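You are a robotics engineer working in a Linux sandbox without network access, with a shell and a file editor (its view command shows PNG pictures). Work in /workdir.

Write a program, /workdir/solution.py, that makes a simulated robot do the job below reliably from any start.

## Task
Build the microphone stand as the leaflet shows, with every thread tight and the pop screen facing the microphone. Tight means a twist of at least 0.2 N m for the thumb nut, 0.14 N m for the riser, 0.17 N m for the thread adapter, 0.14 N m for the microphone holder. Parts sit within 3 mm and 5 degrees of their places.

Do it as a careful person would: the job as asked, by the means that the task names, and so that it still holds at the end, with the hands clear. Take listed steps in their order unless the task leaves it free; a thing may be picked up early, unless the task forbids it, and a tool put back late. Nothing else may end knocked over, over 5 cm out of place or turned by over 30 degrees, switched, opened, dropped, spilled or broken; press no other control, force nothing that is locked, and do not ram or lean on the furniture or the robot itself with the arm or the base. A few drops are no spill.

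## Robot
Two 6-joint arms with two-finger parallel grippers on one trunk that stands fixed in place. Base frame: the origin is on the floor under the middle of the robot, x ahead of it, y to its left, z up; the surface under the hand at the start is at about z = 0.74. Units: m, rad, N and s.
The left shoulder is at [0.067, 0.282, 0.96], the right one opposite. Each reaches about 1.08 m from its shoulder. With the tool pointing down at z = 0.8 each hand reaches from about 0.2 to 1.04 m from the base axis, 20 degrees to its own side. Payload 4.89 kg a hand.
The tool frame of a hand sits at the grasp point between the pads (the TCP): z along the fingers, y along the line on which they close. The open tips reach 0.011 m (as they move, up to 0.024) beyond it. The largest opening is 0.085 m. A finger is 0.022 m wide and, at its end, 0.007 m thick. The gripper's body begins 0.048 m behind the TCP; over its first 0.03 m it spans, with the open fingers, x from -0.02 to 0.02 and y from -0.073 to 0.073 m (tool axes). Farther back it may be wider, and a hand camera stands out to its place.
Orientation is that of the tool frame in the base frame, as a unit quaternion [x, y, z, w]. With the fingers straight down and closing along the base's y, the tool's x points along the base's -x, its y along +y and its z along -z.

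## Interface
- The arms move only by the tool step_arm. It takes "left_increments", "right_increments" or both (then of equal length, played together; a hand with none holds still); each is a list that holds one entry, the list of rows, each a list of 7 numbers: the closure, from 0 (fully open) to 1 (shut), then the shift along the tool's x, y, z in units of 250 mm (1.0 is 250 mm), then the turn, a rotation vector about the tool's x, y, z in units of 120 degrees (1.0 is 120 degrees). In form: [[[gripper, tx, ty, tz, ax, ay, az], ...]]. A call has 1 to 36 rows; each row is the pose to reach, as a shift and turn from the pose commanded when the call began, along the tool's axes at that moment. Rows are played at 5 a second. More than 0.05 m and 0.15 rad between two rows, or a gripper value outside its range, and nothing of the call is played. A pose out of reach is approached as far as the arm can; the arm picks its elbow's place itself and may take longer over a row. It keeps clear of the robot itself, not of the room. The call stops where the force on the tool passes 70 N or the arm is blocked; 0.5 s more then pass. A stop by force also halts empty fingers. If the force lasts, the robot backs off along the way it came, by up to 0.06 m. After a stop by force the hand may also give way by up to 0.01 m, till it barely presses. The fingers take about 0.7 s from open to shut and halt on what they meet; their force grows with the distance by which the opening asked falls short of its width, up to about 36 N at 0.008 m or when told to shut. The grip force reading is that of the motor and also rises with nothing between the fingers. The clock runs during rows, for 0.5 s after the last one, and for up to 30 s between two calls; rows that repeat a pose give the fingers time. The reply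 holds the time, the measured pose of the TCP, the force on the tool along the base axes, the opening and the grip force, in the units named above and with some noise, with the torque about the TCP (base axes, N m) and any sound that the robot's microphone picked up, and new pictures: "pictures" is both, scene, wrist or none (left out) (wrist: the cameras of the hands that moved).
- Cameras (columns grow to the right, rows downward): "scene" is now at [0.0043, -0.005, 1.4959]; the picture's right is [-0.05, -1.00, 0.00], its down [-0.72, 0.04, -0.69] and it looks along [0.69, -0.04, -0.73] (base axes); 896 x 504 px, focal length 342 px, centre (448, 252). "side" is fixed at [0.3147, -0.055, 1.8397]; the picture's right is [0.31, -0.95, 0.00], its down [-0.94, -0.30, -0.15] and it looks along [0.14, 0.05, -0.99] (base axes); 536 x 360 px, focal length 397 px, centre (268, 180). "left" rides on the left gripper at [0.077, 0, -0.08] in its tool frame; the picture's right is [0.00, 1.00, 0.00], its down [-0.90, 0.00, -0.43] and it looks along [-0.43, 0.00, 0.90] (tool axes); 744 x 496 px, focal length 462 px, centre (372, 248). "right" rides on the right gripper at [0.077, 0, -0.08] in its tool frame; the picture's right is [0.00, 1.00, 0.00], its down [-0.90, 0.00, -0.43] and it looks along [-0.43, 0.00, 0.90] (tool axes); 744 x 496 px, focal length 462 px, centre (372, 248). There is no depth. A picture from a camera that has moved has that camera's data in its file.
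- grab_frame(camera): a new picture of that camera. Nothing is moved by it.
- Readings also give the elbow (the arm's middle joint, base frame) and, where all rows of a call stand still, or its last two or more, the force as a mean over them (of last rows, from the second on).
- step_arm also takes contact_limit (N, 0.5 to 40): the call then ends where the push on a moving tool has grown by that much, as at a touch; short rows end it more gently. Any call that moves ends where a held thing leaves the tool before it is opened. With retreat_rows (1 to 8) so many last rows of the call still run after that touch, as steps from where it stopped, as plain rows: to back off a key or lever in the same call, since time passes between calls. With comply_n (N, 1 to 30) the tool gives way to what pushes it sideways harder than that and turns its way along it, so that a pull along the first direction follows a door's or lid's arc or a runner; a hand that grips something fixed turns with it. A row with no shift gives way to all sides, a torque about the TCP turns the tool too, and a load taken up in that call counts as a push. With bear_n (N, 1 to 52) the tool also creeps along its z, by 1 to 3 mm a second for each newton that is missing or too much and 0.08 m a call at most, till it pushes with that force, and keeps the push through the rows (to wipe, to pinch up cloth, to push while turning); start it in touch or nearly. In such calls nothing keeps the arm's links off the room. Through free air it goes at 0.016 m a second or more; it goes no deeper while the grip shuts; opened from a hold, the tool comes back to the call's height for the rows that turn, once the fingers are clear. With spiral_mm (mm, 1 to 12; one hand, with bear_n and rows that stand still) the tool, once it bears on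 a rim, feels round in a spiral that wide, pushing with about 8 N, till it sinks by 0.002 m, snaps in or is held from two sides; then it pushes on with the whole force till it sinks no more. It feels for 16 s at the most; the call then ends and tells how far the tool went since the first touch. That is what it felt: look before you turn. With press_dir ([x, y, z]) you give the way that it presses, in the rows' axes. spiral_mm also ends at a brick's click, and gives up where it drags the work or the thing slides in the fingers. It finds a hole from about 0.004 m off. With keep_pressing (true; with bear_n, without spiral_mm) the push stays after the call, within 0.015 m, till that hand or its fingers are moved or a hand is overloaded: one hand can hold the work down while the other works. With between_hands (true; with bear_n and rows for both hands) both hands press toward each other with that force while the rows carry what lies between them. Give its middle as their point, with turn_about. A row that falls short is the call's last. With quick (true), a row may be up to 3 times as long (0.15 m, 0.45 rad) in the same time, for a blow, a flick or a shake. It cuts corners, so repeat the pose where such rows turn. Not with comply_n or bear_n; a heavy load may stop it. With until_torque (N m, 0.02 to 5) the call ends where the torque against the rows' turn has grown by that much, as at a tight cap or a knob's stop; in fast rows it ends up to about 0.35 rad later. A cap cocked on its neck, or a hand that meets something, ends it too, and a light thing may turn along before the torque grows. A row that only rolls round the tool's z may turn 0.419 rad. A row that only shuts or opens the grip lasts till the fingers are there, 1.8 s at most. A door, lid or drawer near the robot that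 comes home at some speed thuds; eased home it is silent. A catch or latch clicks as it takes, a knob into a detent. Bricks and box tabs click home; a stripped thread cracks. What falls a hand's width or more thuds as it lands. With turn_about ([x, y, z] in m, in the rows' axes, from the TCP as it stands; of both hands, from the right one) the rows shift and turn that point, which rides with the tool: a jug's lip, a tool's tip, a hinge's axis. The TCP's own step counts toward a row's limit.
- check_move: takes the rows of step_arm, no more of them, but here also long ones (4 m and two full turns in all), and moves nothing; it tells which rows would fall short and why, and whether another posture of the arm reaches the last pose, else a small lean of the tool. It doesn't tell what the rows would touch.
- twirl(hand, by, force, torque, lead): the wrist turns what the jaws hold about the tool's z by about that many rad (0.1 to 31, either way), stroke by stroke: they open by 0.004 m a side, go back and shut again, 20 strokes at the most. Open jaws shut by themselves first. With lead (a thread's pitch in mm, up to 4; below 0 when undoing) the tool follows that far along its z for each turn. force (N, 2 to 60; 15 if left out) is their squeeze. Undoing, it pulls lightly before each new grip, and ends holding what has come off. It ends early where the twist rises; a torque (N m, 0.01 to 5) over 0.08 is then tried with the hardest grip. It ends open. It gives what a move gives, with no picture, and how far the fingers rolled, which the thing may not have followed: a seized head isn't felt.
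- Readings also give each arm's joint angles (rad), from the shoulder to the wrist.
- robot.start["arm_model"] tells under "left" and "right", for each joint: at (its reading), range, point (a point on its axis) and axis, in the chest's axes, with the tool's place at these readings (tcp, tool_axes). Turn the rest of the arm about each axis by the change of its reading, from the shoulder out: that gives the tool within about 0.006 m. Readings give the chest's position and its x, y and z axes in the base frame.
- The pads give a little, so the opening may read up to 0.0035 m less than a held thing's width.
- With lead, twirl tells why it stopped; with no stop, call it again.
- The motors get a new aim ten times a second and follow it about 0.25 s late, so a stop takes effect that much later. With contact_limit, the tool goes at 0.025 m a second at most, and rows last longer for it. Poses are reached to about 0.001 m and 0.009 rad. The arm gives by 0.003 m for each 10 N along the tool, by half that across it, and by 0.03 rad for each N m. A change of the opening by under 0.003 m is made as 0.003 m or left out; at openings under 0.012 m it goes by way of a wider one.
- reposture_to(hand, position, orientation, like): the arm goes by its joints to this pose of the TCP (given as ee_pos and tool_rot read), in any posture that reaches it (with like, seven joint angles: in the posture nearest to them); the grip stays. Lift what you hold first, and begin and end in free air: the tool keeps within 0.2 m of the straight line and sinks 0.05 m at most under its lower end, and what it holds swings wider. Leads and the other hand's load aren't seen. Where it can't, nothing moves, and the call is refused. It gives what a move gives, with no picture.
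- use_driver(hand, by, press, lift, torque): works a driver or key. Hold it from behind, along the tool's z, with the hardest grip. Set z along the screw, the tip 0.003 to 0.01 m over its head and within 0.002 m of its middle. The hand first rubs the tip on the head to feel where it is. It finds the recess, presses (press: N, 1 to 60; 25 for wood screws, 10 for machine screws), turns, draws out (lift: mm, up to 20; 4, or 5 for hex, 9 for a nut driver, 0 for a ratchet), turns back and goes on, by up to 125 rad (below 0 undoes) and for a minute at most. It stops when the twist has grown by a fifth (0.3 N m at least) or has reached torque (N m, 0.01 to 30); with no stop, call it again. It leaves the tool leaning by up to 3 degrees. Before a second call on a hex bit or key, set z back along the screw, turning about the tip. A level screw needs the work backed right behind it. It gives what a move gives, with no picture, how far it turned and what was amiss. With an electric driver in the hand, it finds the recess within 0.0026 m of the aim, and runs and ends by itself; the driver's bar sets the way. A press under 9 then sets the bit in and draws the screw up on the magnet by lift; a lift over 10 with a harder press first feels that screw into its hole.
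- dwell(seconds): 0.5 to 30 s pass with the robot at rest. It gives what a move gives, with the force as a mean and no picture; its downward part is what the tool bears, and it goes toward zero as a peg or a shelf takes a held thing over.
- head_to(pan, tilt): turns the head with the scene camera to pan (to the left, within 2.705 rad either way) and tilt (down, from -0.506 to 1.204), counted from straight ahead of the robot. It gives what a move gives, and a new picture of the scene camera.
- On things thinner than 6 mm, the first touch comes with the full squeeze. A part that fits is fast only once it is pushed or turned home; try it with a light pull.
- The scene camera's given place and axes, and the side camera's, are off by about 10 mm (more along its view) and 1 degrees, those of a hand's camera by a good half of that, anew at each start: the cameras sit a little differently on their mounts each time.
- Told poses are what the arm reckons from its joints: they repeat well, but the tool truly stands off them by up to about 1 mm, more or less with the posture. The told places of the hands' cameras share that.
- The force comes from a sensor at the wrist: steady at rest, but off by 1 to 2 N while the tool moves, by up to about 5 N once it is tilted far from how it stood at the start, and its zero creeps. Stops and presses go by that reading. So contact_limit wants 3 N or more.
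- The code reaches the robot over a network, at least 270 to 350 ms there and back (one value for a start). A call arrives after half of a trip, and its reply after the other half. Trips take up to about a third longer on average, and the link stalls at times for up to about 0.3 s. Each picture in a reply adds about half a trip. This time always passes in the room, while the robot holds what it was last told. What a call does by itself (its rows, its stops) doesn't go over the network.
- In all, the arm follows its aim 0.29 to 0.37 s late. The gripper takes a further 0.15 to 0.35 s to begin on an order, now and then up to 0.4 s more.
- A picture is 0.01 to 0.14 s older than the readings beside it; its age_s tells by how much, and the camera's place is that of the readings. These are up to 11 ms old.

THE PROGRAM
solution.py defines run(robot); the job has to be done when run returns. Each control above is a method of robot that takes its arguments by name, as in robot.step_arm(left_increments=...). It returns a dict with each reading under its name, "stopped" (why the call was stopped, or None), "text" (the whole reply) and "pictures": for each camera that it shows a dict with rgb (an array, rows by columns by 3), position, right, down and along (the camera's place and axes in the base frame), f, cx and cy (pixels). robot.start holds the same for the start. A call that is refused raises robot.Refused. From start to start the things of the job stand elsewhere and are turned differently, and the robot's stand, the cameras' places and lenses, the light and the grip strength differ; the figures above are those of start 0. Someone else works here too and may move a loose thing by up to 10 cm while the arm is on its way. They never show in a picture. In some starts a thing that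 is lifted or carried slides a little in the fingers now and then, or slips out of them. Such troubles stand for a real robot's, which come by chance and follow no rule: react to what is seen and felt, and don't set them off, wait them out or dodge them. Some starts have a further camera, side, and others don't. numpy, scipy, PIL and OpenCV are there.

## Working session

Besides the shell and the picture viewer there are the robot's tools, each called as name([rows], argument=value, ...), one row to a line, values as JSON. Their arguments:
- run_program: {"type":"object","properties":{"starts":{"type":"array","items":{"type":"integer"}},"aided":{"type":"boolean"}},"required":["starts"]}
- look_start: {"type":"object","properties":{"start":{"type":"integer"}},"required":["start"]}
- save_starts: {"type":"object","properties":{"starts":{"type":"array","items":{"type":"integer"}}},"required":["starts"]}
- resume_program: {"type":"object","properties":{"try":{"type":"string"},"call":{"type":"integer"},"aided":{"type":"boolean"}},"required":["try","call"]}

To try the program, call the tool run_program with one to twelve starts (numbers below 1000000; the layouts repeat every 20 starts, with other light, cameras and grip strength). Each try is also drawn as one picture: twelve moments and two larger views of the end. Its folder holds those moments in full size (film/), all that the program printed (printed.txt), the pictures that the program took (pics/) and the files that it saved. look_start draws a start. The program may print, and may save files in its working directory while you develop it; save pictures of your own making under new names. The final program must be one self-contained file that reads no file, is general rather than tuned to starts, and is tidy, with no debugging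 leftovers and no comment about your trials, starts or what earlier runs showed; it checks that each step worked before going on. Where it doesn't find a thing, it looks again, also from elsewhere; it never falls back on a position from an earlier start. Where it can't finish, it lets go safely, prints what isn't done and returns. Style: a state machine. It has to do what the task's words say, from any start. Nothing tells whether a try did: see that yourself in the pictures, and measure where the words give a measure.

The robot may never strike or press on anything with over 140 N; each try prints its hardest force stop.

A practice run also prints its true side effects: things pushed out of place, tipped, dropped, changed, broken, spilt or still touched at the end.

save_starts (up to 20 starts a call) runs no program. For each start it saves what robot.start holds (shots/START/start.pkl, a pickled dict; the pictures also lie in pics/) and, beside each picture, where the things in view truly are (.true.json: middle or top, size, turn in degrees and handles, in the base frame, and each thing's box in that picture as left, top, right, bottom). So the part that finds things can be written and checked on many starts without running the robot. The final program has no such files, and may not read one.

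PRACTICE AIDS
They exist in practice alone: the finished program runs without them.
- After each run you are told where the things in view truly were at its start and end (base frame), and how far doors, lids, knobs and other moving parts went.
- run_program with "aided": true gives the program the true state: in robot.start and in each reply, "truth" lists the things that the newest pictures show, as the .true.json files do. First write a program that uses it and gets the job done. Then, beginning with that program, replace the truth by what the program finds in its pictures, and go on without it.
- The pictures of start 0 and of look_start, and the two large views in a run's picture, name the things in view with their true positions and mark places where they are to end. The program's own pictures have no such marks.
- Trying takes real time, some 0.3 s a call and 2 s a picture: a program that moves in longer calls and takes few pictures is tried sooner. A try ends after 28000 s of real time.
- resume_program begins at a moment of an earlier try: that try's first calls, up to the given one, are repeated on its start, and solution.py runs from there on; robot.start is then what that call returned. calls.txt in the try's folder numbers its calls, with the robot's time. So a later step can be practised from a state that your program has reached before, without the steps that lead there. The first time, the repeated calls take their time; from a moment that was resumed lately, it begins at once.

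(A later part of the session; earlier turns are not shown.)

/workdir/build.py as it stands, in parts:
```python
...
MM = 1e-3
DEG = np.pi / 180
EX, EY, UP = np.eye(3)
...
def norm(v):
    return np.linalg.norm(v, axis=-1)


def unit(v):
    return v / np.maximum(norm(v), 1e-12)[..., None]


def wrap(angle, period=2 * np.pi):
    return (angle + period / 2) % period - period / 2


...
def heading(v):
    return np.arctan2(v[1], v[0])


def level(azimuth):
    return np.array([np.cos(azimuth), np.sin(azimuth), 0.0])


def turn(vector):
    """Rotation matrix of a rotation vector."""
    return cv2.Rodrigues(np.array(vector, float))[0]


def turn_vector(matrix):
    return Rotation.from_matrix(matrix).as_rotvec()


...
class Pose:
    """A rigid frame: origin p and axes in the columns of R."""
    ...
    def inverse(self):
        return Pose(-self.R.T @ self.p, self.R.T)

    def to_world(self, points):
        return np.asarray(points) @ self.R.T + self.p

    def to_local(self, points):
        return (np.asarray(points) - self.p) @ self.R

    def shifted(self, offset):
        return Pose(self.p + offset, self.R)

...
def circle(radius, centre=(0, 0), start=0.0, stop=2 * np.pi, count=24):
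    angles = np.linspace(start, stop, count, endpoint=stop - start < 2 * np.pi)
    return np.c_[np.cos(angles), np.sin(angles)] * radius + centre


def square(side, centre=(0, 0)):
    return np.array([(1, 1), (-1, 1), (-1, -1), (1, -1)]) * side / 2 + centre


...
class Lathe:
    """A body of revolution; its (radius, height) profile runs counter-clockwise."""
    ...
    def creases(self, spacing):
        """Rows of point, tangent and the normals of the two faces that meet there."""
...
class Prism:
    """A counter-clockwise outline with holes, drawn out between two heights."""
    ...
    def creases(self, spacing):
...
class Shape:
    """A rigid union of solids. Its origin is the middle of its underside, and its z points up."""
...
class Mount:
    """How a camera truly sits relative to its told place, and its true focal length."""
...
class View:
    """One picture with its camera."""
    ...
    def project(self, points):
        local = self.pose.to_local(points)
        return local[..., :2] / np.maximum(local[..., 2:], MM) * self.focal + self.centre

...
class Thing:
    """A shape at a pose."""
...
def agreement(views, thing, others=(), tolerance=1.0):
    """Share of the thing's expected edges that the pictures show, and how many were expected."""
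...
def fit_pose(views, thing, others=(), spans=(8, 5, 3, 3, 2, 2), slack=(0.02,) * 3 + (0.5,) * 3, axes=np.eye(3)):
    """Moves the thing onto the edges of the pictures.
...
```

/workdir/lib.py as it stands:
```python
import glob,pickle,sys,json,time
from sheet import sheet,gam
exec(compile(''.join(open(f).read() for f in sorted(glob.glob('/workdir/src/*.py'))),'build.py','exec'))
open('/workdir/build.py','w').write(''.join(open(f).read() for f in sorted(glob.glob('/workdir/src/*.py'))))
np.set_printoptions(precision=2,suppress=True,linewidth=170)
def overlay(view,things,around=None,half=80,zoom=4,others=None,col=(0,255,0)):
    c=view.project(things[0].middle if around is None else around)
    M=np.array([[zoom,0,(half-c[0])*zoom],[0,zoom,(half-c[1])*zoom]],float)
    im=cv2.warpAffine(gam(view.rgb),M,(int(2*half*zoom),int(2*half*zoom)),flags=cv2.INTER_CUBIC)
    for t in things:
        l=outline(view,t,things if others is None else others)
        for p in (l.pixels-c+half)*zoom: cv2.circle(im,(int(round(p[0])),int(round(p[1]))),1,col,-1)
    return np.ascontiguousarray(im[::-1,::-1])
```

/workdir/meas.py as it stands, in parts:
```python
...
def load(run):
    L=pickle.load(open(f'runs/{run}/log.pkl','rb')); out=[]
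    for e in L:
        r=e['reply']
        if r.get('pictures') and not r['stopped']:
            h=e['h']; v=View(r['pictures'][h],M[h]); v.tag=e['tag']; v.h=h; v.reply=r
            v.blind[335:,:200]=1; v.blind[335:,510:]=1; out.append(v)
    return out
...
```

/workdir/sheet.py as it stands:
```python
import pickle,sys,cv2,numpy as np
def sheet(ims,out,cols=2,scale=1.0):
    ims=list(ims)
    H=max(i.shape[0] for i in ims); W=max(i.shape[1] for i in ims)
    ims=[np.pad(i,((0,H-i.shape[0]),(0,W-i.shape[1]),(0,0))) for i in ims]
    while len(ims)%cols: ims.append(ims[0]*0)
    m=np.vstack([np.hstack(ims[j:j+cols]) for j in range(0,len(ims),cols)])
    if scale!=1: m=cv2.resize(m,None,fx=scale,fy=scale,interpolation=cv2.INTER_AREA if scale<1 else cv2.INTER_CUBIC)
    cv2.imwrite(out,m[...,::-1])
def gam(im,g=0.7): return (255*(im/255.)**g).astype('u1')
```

View /workdir/v/a.png

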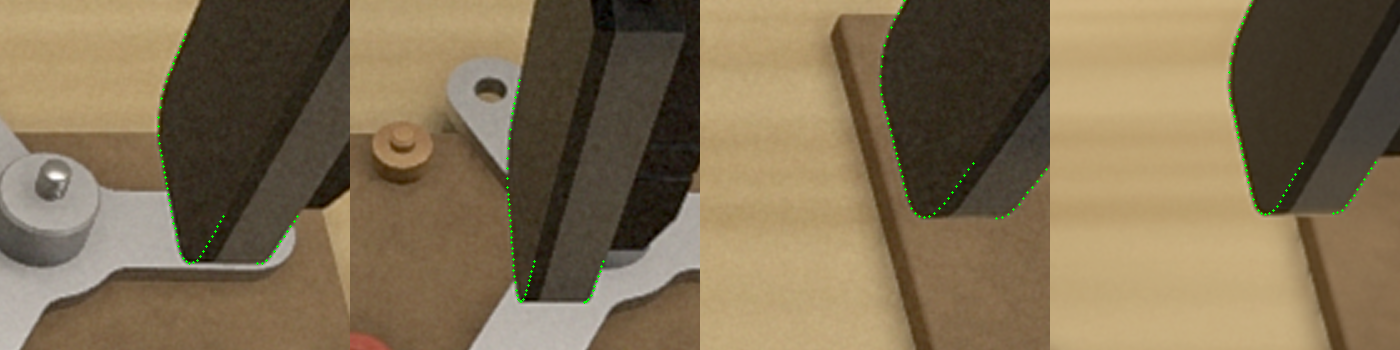

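```bash
cd /workdir && cat > src/b_parts.py <<'E'

# ------------------------------------------------------------------------------------------------
# The kit, drawn in millimetres
# ------------------------------------------------------------------------------------------------

STUD_ANGLES = np.array([-30, 90, 210]) * DEG
STUDS = [level(angle) * 54 for angle in STUD_ANGLES]
SOCKET = np.array([0, -60, 0])
TRAY_HEIGHT = 9 * MM
BASE_HEIGHT = 20 * MM
ON_EDGE = turn(EX * np.pi / 2)


def at(x, y, z=0):
    return Pose(np.array([x, y, z]) * MM)


def rectangle(x0, x1, y0, y1):
    return np.array([(x1, y1), (x0, y1), (x0, y0), (x1, y0)])


def ring_shape(outer, inner, height, chamfer, lead):
    return Shape(Lathe([(inner + lead, 0), (outer - chamfer, 0), (outer, chamfer), (outer, height - chamfer),
                        (outer - chamfer, height), (inner + lead, height), (inner, height - lead), (inner, lead)]))


def base_shape():
    disc = Lathe([(0, 2), (77.9, 2), (77.9, 16), (74, 19.9), (0, 19.9)])
    studs = [Lathe([(0, 19), (3.9, 19), (3.9, 61.6), (2.7, 62.8), (0, 62.8)], at(*stud)) for stud in STUDS]
    socket = Prism(square(18.8, SOCKET[:2]), 19, 36, [square(7.9, SOCKET[:2])])
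    return Shape(disc, *studs, socket, spacing=2 * MM)


def plate_shape():
    arm, hub = 12.1, 22.1
    root = np.arcsin(arm / hub)
    rim = []
    for angle, stud in zip(STUD_ANGLES, STUDS):
        rim.append(circle(arm, stud[:2], angle - np.pi / 2, angle + np.pi / 2, 16))
        rim.append(circle(hub, (0, 0), angle + root, angle + 120 * DEG - root, 8))
    boss = Lathe([(0, 5), (12.9, 5), (12.9, 19.2), (11.9, 20.2), (3.9, 20.2), (3.9, 26.9), (2.7, 28.1), (0, 28.1)])
    return Shape(Prism(np.concatenate(rim), 0, 6, [circle(4.5, stud[:2], count=20) for stud in STUDS]), boss)


def pop_screen_shape():
    rod = Lathe([(0, 17), (2.9, 17), (2.9, 59.5), (5.8, 59.5), (6.8, 60.5), (6.8, 94), (5.8, 95), (2.9, 95),
                 (2.9, 165), (0, 165)])
    disc = Lathe([(0, -1), (30.5, -1), (30.5, -3), (33, -3), (33.9, -2.1), (33.9, 2.1), (33, 3), (30.5, 3), (30.5, 1),
                  (0, 1)], Pose(UP * 198 * MM, ON_EDGE))
    return Shape(Prism(square(7.4), 0, 18), rod, disc, spacing=1.8 * MM)


def peg(x, y, radius, height):
    return Lathe([(0, 8), (radius, 8), (radius, 8.4 + height), (radius - 0.6, 9 + height), (0, 9 + height)], at(x, y))


def post(x, y):
    return Lathe([(0, 8), (8, 8), (8, 16), (3.4, 16), (3.4, 19.4), (2.8, 20), (0, 20)], at(x, y))


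def washer_tray_shape():
    pegs = [peg(x, y, 3.2, 6) for x in (-105, -50, 5) for y in (-95, -40, 90)]
    posts = [post(x, 25) for x in (-105, -50, 5)] + [post(*(level(a * DEG)[:2] * 54 + [70, 0])) for a in (0, 120, 240)]
    return Shape(Prism(rectangle(-135, 135, -130, 130), 0, 9), *pegs, *posts, spacing=2 * MM)


def collar_tray_shape():
    pegs = [peg(-95, -70, 3.8, 7), peg(-95, 70, 3.8, 7), peg(-20, 70, 6.7, 6), post(-95, 0)]
    cup = Lathe([(12.8, 8), (18.8, 8), (18.8, 24), (17.8, 25), (12.8, 25)], at(-20, 0))
    block = Prism(square(18.3, (85, 30)), 8, 26.2, [square(8, (85, 30))])
    return Shape(Prism(rectangle(-135, 135, -110, 110), 0, 9), *pegs, cup, block, spacing=2 * MM)


SHAPES = {
    "base": base_shape(),
    "bush": ring_shape(11, 4.4, 12.1, 1.3, 1.3),
    "plate": plate_shape(),
    "washer": ring_shape(12, 4.4, 4, 0.5, 0.5),
    "nut": Shape(Lathe([(4.1, 0), (8.3, 0), (8.3, 4.6), (13.1, 4.6), (13.6, 5.1), (13.6, 14.5), (13.1, 15), (4.1, 15)])),
    "riser": Shape(Lathe([(4, 0), (11, 0), (11, 7), (11.3, 8), (11.3, 30), (11, 31), (11, 37.8), (4.6, 37.8),
                          (4.6, 50.6), (3.2, 52), (0, 52), (0, 12), (4, 12)])),
    "collar": ring_shape(14.9, 5.2, 5.2, 0.8, 1),
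    "adapter": Shape(Lathe([(4.8, 0), (10.5, 0), (11.2, 0.7), (11.2, 17), (10.2, 18), (7.8, 18), (7.8, 23.8), (6.5, 25.1),
                            (0, 25.1), (0, 12), (4.8, 12)])),
    "holder": Shape(Lathe([(8, 0), (12.3, 0), (12.3, 8.3), (16, 14), (16, 36.8), (13.6, 36.8), (12.4, 35.6),
                           (12.4, 13.7), (0, 13.7), (0, 10), (8, 10)])),
    "microphone": Shape(Lathe([(0, 0), (11.8, 0), (11.8, 54), (17, 67.6), (17, 89.8), (13.6, 96.2), (0, 99)]),
                        spacing=2 * MM),
    "windscreen": Shape(Lathe([(17, 0), (23.8, 0), (24.8, 1), (24.8, 29.3), (20.7, 37), (12.6, 42.5), (0, 44), (0, 36),
                               (17, 28)]), spacing=2 * MM),
    "pop screen": pop_screen_shape(),
    "washer tray": washer_tray_shape(),
    "collar tray": collar_tray_shape(),
    "leaflet": Shape(Prism(rectangle(0, 297, -210, 210), -4, 0, frame=Pose(UP * 4 * MM, turn(-EY * 61 * DEG))),
                     Prism(rectangle(5, 150, -210, 210), 0, 4), spacing=5 * MM),
}
E
cat > src/e_arms.py <<'E'

# ------------------------------------------------------------------------------------------------
# The robot's body
# ------------------------------------------------------------------------------------------------

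FULL_OPENING = 85.2 * MM
CAMERA_IN_TOOL = Pose([0.077, 0, -0.08], turn(-EY * 25.46 * DEG) @ turn(UP * 90 * DEG))
ROLL_LIMIT = 2.85


class Trouble(Exception):
    """A move or a step didn't go as planned."""


def tip_reach(gap):
    """How far the finger tips reach beyond the TCP at this opening."""
    return np.sqrt((57.5 * MM) ** 2 - (gap / 2 - 5.7 * MM) ** 2) - 33 * MM


def gripper_boxes(gap):
    """Low and high corners, in the tool frame, of boxes that enclose the hand; the pads come first."""
    half, tip = gap / 2 / MM, tip_reach(gap) / MM
    finger = [((-6.5, half, tip - 10), (6.5, half + 7.5, tip)),
              ((-11, half, tip - 38), (11, half + 7.5, tip - 1.5)),
              ((-9, half + 5, tip - 40), (9, half + 17, tip - 11)),
              ((-21, half, tip - 62), (21, half + 34, tip - 36))]
    boxes = []
    for low, high in finger:
        boxes += [(low, high), ((low[0], -high[1], low[2]), (high[0], -low[1], high[2]))]
    span = 66 + half / 4
    boxes += [((-12, -half - 47, -60), (12, half + 47, -38)), ((-24, -span, -100), (24, span, -46)),
              ((-58, -43, -150), (45, 43, -78)), ((40, -26, -128), (108, 26, -66))]
    return np.array(boxes) * MM


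def box_corners(boxes):
    return np.stack([boxes[:, picks, (0, 1, 2)] for picks in product((0, 1), repeat=3)], 1)


def box_distance(boxes, points):
    """Least signed distance between the boxes and the points."""
    if not len(points):
        return np.inf
    excess = np.abs(points[:, None] - boxes.mean(1)) - (boxes[:, 1] - boxes[:, 0]) / 2
    return (norm(np.maximum(excess, 0)) + np.minimum(excess.max(-1), 0)).min()


def segment_distance(a, b, points):
    if not len(points):
        return np.inf
    share = np.clip((points - a) @ (b - a) / ((b - a) @ (b - a)), 0, 1)
    return norm(points - a - share[:, None] * (b - a)).min()


def pads_shape():
    """The ends of the open fingers, in the tool frame."""
    tip, half = tip_reach(FULL_OPENING) / MM, FULL_OPENING / 2 / MM
    face = np.concatenate([[(11, tip - 13)], circle(4.85, (6.15, tip - 4.85), 0, np.pi / 2, 5),
                           circle(4.85, (-6.15, tip - 4.85), np.pi / 2, np.pi, 5), [(-11, tip - 13)]])
    shape = Shape(*[Prism(face, *sorted(side * np.array([half + 0.1, half + 6.6])), frame=Pose(R=ON_EDGE))
                    for side in (-1, 1)], spacing=MM)
    shape.creases = shape.creases[shape.creases[:, 0, 2] > (tip - 11) * MM]
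    return shape


SHAPES["pads"] = pads_shape()


class Linkage:
    """Where an arm's links are for a pose of its tool, with the elbow up and the wrist above the hand."""

    def __init__(self, model, chest, side):
        points = np.array(model["point"]) + chest
        self.side, self.shoulder = side, points[0]
        across = np.array(model["axis"][1])
        self.upper = norm(np.cross(points[3] - points[1], across))
        self.fore = norm(np.cross(points[4] - points[3], across))
        self.offset = abs((points[5] - points[0]) @ across)
        self.wrist = norm(points[5] - points[4])
        self.neck = abs((points[6] - points[5]) @ model["axis"][5])
        self.hand = abs((np.array(model["tcp"]) + chest - points[5]) @ model["axis"][6])

    def wrist_axes(self, position, pointing):
        """The wrist's centre, the elbow's axis and the direction from which the hand's roll is counted."""
        centre = position - pointing * self.hand
        out = centre - self.shoulder
        azimuth = heading(out) + self.side * np.arcsin(self.offset / max(norm(out[:2]), self.offset))
        across = level(azimuth + np.pi / 2)
        return centre, across, unit(np.cross(pointing, across))

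    def roll(self, tool):
        zero = self.wrist_axes(tool.p, tool.z)[2]
        return np.arctan2(np.cross(zero, -tool.R[:, 0]) @ tool.z, zero @ -tool.R[:, 0])

    def tool(self, position, pointing, roll):
        x = -turn(pointing * roll) @ self.wrist_axes(position, pointing)[2]
        return Pose(position, np.c_[x, np.cross(pointing, x), pointing])

    def links(self, tool):
        """The arm as capsules (end, end, radius) from the hand up, or None where it can't take the pose."""
        centre, across, zero = self.wrist_axes(tool.p, tool.z)
        outward = across * self.side
        second = centre - zero * self.neck
        first = second + outward * self.wrist
        line = first - self.shoulder - outward * (self.wrist - self.offset)
        span = norm(line)
        if not 0.24 < span < 0.985 * (self.upper + self.fore) or abs(tool.z @ across) > 0.9:
            return None
        along = (span ** 2 + self.upper ** 2 - self.fore ** 2) / (2 * span)
        elbow = self.shoulder + unit(line) * along + np.cross(unit(line), across) * np.sqrt(self.upper ** 2 - along ** 2)
        return [(tool.p - tool.z * 0.18, centre - tool.z * 0.025, 0.052),
                (centre, second - zero * 0.025, 0.052),
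                (second, first + outward * 0.04, 0.056),
                (first, elbow, 0.054),
                (elbow + outward * 0.01, elbow - outward * 0.16, 0.068),
                (elbow - outward * self.offset, self.shoulder - outward * self.offset, 0.066)]

    def between(self, start, goal, shares):
        """Poses on the straight way from start to goal, rolling the way that the wrist allows."""
        rolls = self.roll(start), self.roll(goal)
        return [self.tool(start.p + (goal.p - start.p) * s, unit(start.z + (goal.z - start.z) * s),
                          rolls[0] + (rolls[1] - rolls[0]) * s) for s in shares]

    def distance(self, start, goal):
        """The shift and the turn on the way from start to goal."""
        poses = self.between(start, goal, np.linspace(0, 1, 5))
        return norm(goal.p - start.p), sum(norm(turn_vector(a.R.T @ b.R)) for a, b in zip(poses, poses[1:]))


class Arm:
    """One arm with its gripper and camera."""

    ROWS_PER_CALL = 34

    def __init__(self, robot, name):
        self.robot, self.name = robot, name
        side = 1 if name == "left" else -1
        self.linkage = Linkage(robot.start["arm_model"][name], np.array(robot.start["chest position"]), side)
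        self.mount = Mount()
        self.reply = robot.start
        self.aim = self.pose
        self.opening = self.gap
        self.load = None

    def reading(self, name):
        return self.reply[f"{self.name}_{name}"]

    @property
    def pose(self):
        return Pose(self.reading("ee_pos"), Rotation.from_quat(self.reading("tool_rot")).as_matrix())

    @property
    def gap(self):
        return self.reading("finger_gap")

    @property
    def push(self):
        """The steady force on the tool, upward."""
        return self.reply.get(f"{self.name}_mean force", self.reading("force"))[2]

    def call(self, control, **arguments):
        try:
            self.reply = getattr(self.robot, control)(**arguments)
        except self.robot.Refused as refusal:
            raise Trouble(f"the {self.name} arm refused a move: {refusal}") from refusal
        return self.reply

    def play(self, poses, pictures="none", **options):
        """Plays one call of rows; returns why it was stopped, if it was."""
        closure = float(np.clip(1 - self.opening / FULL_OPENING, 0, 1))
        steps = [self.aim.inverse() @ pose for pose in poses]
        rows = [[closure, *(step.p / 0.25).tolist(), *(turn_vector(step.R) / (120 * DEG)).tolist()] for step in steps]
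        reply = self.call("step_arm", pictures=pictures, **{f"{self.name}_increments": [rows]}, **options)
        self.aim = self.pose if reply["stopped"] or "bear_n" in options else poses[-1]
        return reply["stopped"]

    def rows(self, start, goal, pace):
        """Poses of an eased straight move whose longest step is pace."""
        shift, rotation = self.linkage.distance(start, goal)
        count = int(np.ceil(1.3 * max(shift / pace, rotation / 0.13))) + 1
        time = np.arange(1, count + 1) / count
        return self.linkage.between(start, goal, time - 0.3 * np.sin(2 * np.pi * time) / (2 * np.pi))

    def travel(self, *waypoints, pace=0.044, picture=False):
        """Moves through free air."""
        rows = []
        for start, goal in zip((self.aim,) + waypoints, waypoints):
            rows += self.rows(start, goal, pace)
        rows += [rows[-1]] * (2 if picture else 1)
        while rows:
            turns = np.cumsum([norm(turn_vector(a.R.T @ b.R)) for a, b in zip([self.aim] + rows, rows)])
            count = min(self.ROWS_PER_CALL, int(np.searchsorted(turns, 2.9)))
            batch, rows = rows[:count], rows[count:]
            stopped = self.play(batch, "wrist" if picture and not rows else "none")
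            if stopped:
                raise Trouble(f"the {self.name} arm was {stopped}")
        miss = self.aim.inverse() @ self.pose
        if norm(miss.p) > 2.5 * MM or norm(turn_vector(miss.R)) > 0.015:
            self.aim = self.pose
            if norm(miss.p) > 8 * MM or norm(turn_vector(miss.R)) > 0.06:
                raise Trouble(f"the {self.name} arm fell short of its goal")

    def feel(self, goal, limit=5.0, pace=4 * MM):
        """Moves slowly; returns whether it stopped at a touch."""
        pace = max(pace, 1.35 * norm(goal.p - self.aim.p) / (self.ROWS_PER_CALL - 2))
        return bool(self.play(self.rows(self.aim, goal, pace) + [goal], contact_limit=limit))

    def grip(self, opening):
        self.opening = float(np.clip(opening, 0, FULL_OPENING))
        self.play([self.aim] * 3)
        return self.gap

    def rest(self, picture=False):
        self.play([self.aim] * 2, "wrist" if picture else "none")

    def view(self):
        """The picture that came with the last move, or else a new one, with the hand masked out."""
        if self.name not in (self.reply.get("pictures") or {}):
            self.rest(picture=True)
        view = View(self.reply["pictures"][self.name], self.mount, gap=self.gap)
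        view.tool = view.told @ CAMERA_IN_TOOL.inverse()
        view.bias = self.pose.p - view.tool.p
        for corners in box_corners(gripper_boxes(self.gap)[:8]):
            pixels = view.project(view.tool.to_world(corners))
            cv2.fillConvexPoly(view.blind, cv2.convexHull(np.round(pixels).astype(np.int32)), 1)
        view.blind = cv2.dilate(view.blind, np.ones((5, 5), np.uint8))
        return view

E
cat > t_kin.py <<'E'
from lib import *
s=pickle.load(open('shots/0/start.pkl','rb')); L=pickle.load(open('runs/004_start0/log.pkl','rb'))
print(CAMERA_IN_TOOL.R, tip_reach(np.array([0.0852,.05,.022,0]))*1e3)
K={h:Linkage(s['arm_model'][h],np.array(s['chest position']),sd) for h,sd in(('left',1),('right',-1))}
print(vars(K['left']))
for e in L[::5]+[L[15]]:
    h=e['h']; r=e['reply']; T=Pose(r[h+'_ee_pos'],Rotation.from_quat(r[h+'_tool_rot']).as_matrix()); l=K[h].links(T)
    print(h,round(K[h].roll(T),3),r[h+'_joint angles'][6],(l[3][1]-r[h+'_elbow'])*1e3, round(max(max(a[1],b[1])+rr for a,b,rr in l),3), norm(K[h].tool(T.p,T.z,K[h].roll(T)).R-T.R).max().round(5))
E
python3 t_kin.py
```

```text
[[ 0.   -0.9  -0.43]
 [ 1.    0.    0.  ]
 [ 0.   -0.43  0.9 ]] [11.1  21.16 24.26 24.22]
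{'side': 1, 'shoulder': array([0.06, 0.42, 0.96]), 'upper': np.float64(0.4250419467995327), 'fore': np.float64(0.39202516777038), 'offset': np.float64(0.13397665), 'wrist': np.float64(0.12695640984211867), 'neck': np.float64(0.09996377000000001), 'hand': np.float64(0.24205719999999997)}
right -0.03 -0.031 [ 0.1  -7.08 -0.09] -0.192 0.0
left -2.149 2.149 [3.41 6.2  0.44] 0.374 0.0
left -0.19 0.192 [ 1.38  7.13 -0.07] 0.441 0.0
left 1.068 -1.068 [-2.6   6.03 -0.03] 0.625 0.0
right -0.364 -0.365 [ 3.45 -6.2  -0.36] -0.005 0.0
right -1.64 -1.641 [ 1.45 -7.19 -0.29] -0.134 0.0
right 0.949 0.949 [ 0.85 -6.42 -0.53] -0.184 0.0
right -1.598 -1.599 [-4.15 -6.63  0.07] -0.24 0.0
right -0.019 -0.019 [-0.45 -6.76 -0.38] -0.193 0.0
right -1.948 -1.95 [-1.54 -6.99 -0.14] -0.225 0.0
left 1.068 -1.068 [-2.6   6.03 -0.03] 0.625 0.0
```

```bash
cd /workdir && cat > dev_rec.py <<'E'

import pickle as _pk, time as _time
class Rec:
    """records every call and reply"""
    def __init__(s,robot): s._r=robot; s.start=robot.start; s.Refused=robot.Refused; s.log=[]; s.n=0; s.f=open('calls.pkl','wb'); _pk.dump(('start',{},robot.start),s.f)
    def __getattr__(s,name):
        def f(**k):
            r=getattr(s._r,name)(**k); s.n+=1; s.last=r; _pk.dump((name,k,r),s.f); s.f.flush(); return r
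        return f
LOG=open('log.txt','w')
def say(*a): print(*a,file=LOG,flush=True)
np.set_printoptions(precision=2,suppress=True,linewidth=170)
def extra(r): return ' | '.join(l for l in r['text'].split('\n') if not l.startswith(('t:','left_','right_','chest','head','left joints','right joints','hardest','stops so')))
E
cat > exp2.py <<'E'
def run(robot):
    robot=Rec(robot)
    arms={h:Arm(robot,h) for h in('left','right')}
    for h,(p,R,z) in _pk.load(open('/workdir/m0.pkl','rb')).items(): arms[h].mount.offset=Pose(p,R); arms[h].mount.zoom=z
    base=Thing('base',Pose([.56274,-.03543,.7404],turn(UP*-10*DEG)))
    def T(p,yaw,gap): return Pose(np.array(p)+UP*tip_reach(gap),turn(UP*yaw*DEG)@TOOL_DOWN)
    def pick(a,kind,p,yaw,w,tip,R=np.eye(3),sq=8,safe=.93):
        t=Thing(kind,Pose(p,R)); g=T(t.pose.p+UP*tip*MM,yaw,w*MM); a.opening=(w+9)*MM
        a.travel(Pose([*a.aim.p[:2],max(safe,a.aim.p[2])],a.aim.R),Pose([*g.p[:2],safe],g.R),g.shifted(UP*(t.shape.height-tip*MM+.02)),picture=True)
        v=a.view(); fit_pose([v],t,slack=(.003,.003,1e-4,1e-3,1e-3,.05)); say(kind,'hover fit',(t.pose.p-p)*1e3,agreement([v],t),'bias',v.bias*1e3)
        g=T(t.pose.p+UP*tip*MM,yaw,w*MM)
        hit=a.feel(g.shifted(v.bias)); gap=a.grip((w-sq)*MM); say('  grip',hit,gap,a.reading('grip_force'),(a.pose.p-v.bias-g.p)*1e3)
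        rel=a.pose.shifted(-v.bias).inverse()@t.pose
        a.travel(a.aim.shifted(UP*.03),pace=.01); a.travel(Pose([*g.p[:2],safe],g.R))
        return t,rel
    def hover(a,t,rel,goal,yaw,up,safe=.93):
        g=Pose(goal+UP*up*MM,turn(UP*yaw*DEG)@TOOL_DOWN); g=g.shifted(-g.R@rel.p)
        a.travel(Pose([*a.aim.p[:2],max(safe,g.p[2]+.02)],a.aim.R),Pose([*g.p[:2],max(safe,g.p[2]+.02)],g.R),g,picture=True)
        v=a.view(); t.pose=v.tool@rel; b=Thing('base',base.pose)
        fit_pose([v],b,[t],slack=(.002,.002,.001,1e-4,1e-4,.02)); fit_pose([v],t,axes=v.tool.R,slack=(.002,.001,.0003,.01,.05,.05))
        r=v.tool.inverse()@t.pose
        say('  base moved',(b.pose.p-base.pose.p)*1e3,round(heading(b.pose.R[:,0])/DEG,2),agreement([v],b,[t]),'in hand',r.p*1e3,(r.p-rel.p)*1e3,'tilt',r.z,agreement([v],t),'gap',a.gap)
        goal=b.pose.to_world(base.pose.to_local(goal)); base.pose=b.pose
        return a.pose.shifted(goal-t.pose.p)
    def drop(a,t,rel,goal,yaw,up,w,short=.5,safe=.93):
        end=hover(a,t,rel,goal,yaw,up,safe); a.feel(Pose([*end.p[:2],a.aim.p[2]],a.aim.R))
        hit=a.feel(Pose(end.p+UP*short*MM,a.aim.R),6); say('  down',hit,(a.pose.p-end.p)*1e3,a.reading('force'),extra(a.reply))
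        a.grip((w+8)*MM); a.travel(a.aim.shifted(UP*.06),pace=.015,picture=True)
    L=arms['left']; z=.7494; S=lambda i,h: base.pose.to_world((STUDS[i]+UP*h)*MM)
    B=[([.5809,.2046,z],-45),([.592,.3158,z],0),([.6028,.1355,z],0),([.5608,.1636,z],45),([.666,.2436,z],80)]
    for i in range(3): drop(L,*pick(L,'bush',*B[i],22,3),S(i,20),0,48,22)
    t,rel=pick(L,'plate',[.712,.1785,z],0,26,8,turn(UP*179*DEG))
    drop(L,t,rel,base.pose.to_world(UP*.032),wrap(-10-heading(t.pose.R[:,0])/DEG,120),38,26)
    for i in range(2): drop(L,*pick(L,'bush',*B[3+i],22,3),S(i,38),0,30,22)
    for i in range(2): drop(L,*pick(L,'washer',[.51+.055*i,.2547,.7564],0,24,-1.5),S(i,50),0,18,24,2)
    t,rel=pick(L,'nut',[.6751,.3157,z],0,27,4)
    end=hover(L,t,rel,S(0,54),0,14); L.feel(Pose([*end.p[:2],L.aim.p[2]],L.aim.R))
    hit=L.feel(Pose(end.p,L.aim.R),4); say('  down',hit,(L.pose.p-end.p)*1e3,L.reading('force'),extra(L.reply)); L.rest(True)
    say('calls',robot.n,'end',end.p)
    for k in range(4):
        r=L.call('twirl',hand='left',by=15,lead=1.25,torque=.3); L.aim=L.pose; L.opening=L.gap
        say('  twirl',r['t'],(L.pose.p-end.p)*1e3,L.linkage.roll(L.pose),L.gap,L.reading('force'),L.reading('moment'),extra(r)); L.rest(True)
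E
cat > mk.sh <<'E'
#!/bin/bash
cd /workdir; cat src/*.py dev_rec.py "$@" > solution.py; python3 -m py_compile solution.py; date
E
chmod +x mk.sh; ./mk.sh exp2.py
```

```text
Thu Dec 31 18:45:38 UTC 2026
```

run_program(starts=[0])

```text
start 0: the program crashed; ended at 19 s after 6 calls; force stops 0; side effects: ms low0 is still touched; picture: runs/005_start0/film.png
truly, at the start (base frame, m): stand base middle [0.563, -0.035, 0.771], turned -10.0 degrees; three-armed plate middle [0.712, 0.166, 0.763], turned 179.0 degrees; rubber bush middle [0.581, 0.205, 0.755], turned -2.0 degrees; rubber bush middle [0.592, 0.316, 0.755], turned 163.0 degrees; load washer middle [0.51, 0.255, 0.758], turned -90.0 degrees; rubber bush middle [0.603, 0.136, 0.755], turned 28.0 degrees; rubber bush middle [0.561, 0.164, 0.755], turned -166.0 degrees; load washer middle [0.565, 0.255, 0.758], turned -90.0 degrees; rubber bush middle [0.666, 0.244, 0.755], turned 80.0 degrees; rubber bush middle [0.526, 0.371, 0.75], turned -173.0 degrees; load washer middle [0.62, 0.255, 0.758], turned -90.0 degrees; blue collar middle [0.518, -0.279, 0.758], turned -90.0 degrees; grey microphone middle [0.502, -0.379, 0.798], turned 1.0 degrees; blue windscreen middle [0.721, -0.333, 0.771], turned -173.0 degrees; pop screen middle [0.698, -0.25, 0.865], turned -90.0 degrees; thumb nut middle [0.675, 0.316, 0.756], turned -91.0 degrees
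truly, at the end (base frame, m): stand base middle [0.563, -0.035, 0.771], turned -10.0 degrees; three-armed plate middle [0.712, 0.166, 0.763], turned 179.0 degrees; rubber bush middle [0.606, -0.069, 0.892], turned 40.0 degrees; rubber bush middle [0.592, 0.316, 0.755], turned 163.0 degrees; load washer middle [0.51, 0.255, 0.758], turned -90.0 degrees; rubber bush middle [0.603, 0.136, 0.755], turned 28.0 degrees; rubber bush middle [0.561, 0.164, 0.755], turned -166.0 degrees; load washer middle [0.565, 0.255, 0.758], turned -90.0 degrees; rubber bush middle [0.666, 0.244, 0.755], turned 80.0 degrees; rubber bush middle [0.526, 0.371, 0.75], turned -173.0 degrees; load washer middle [0.62, 0.255, 0.758], turned -90.0 degrees; blue collar middle [0.518, -0.279, 0.758], turned -90.0 degrees; grey microphone middle [0.502, -0.379, 0.798], turned 1.0 degrees; blue windscreen middle [0.721, -0.333, 0.771], turned -173.0 degrees; pop screen middle [0.698, -0.25, 0.865], turned -90.0 degrees; thumb nut middle [0.675, 0.316, 0.756], turned -91.0 degrees
Traceback (most recent call last):
  File "solution.py", line 806, in run
    for i in range(3): drop(L,*pick(L,'bush',*B[i],22,3),S(i,20),0,48,22)
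                       ~~~~^^^^^^^^^^^^^^^^^^^^^^^^^^^^^^^^^^^^^^^^^^^^^^
  File "solution.py", line 801, in drop
    end=hover(a,t,rel,goal,yaw,up,safe); a.feel(Pose([*end.p[:2],a.aim.p[2]],a.aim.R))
  File "solution.py", line 793, in hover
    a.travel(Pose([*a.aim.p[:2],max(safe,g.p[2]+.02)],a.aim.R),Pose([*g.p[:2],max(safe,g.p[2]+.02)],g.R),g,picture=True)
    ~~~~~~~~^^^^^^^^^^^^^^^^^^^^^^^^^^^^^^^^^^^^^^^^^^^^^^^^^^^^^^^^^^^^^^^^^^^^^^^^^^^^^^^^^^^^^^^^^^^^^^^^^^^^^^^^^^^^
  File "solution.py", line 735, in travel
    raise Trouble(f"the {self.name} arm fell short of its goal")
<run_path>.Trouble: the left arm fell short of its goal
```

```bash
cd /workdir && cut -c1-420 $(ls -d runs/* | tail -1)/log.txt | sed 's/np.float64//g; s/\(\.[0-9][0-9][0-9][0-9]\)[0-9]*/\1/g'
```

```text
bush hover fit [ 0.1   0.04 -0.  ] ((0.9317), (62.8018)) bias [-0.65  0.32 -0.31]
  grip True 0.0192 17.2 [-0.35 -0.46  2.26]
```

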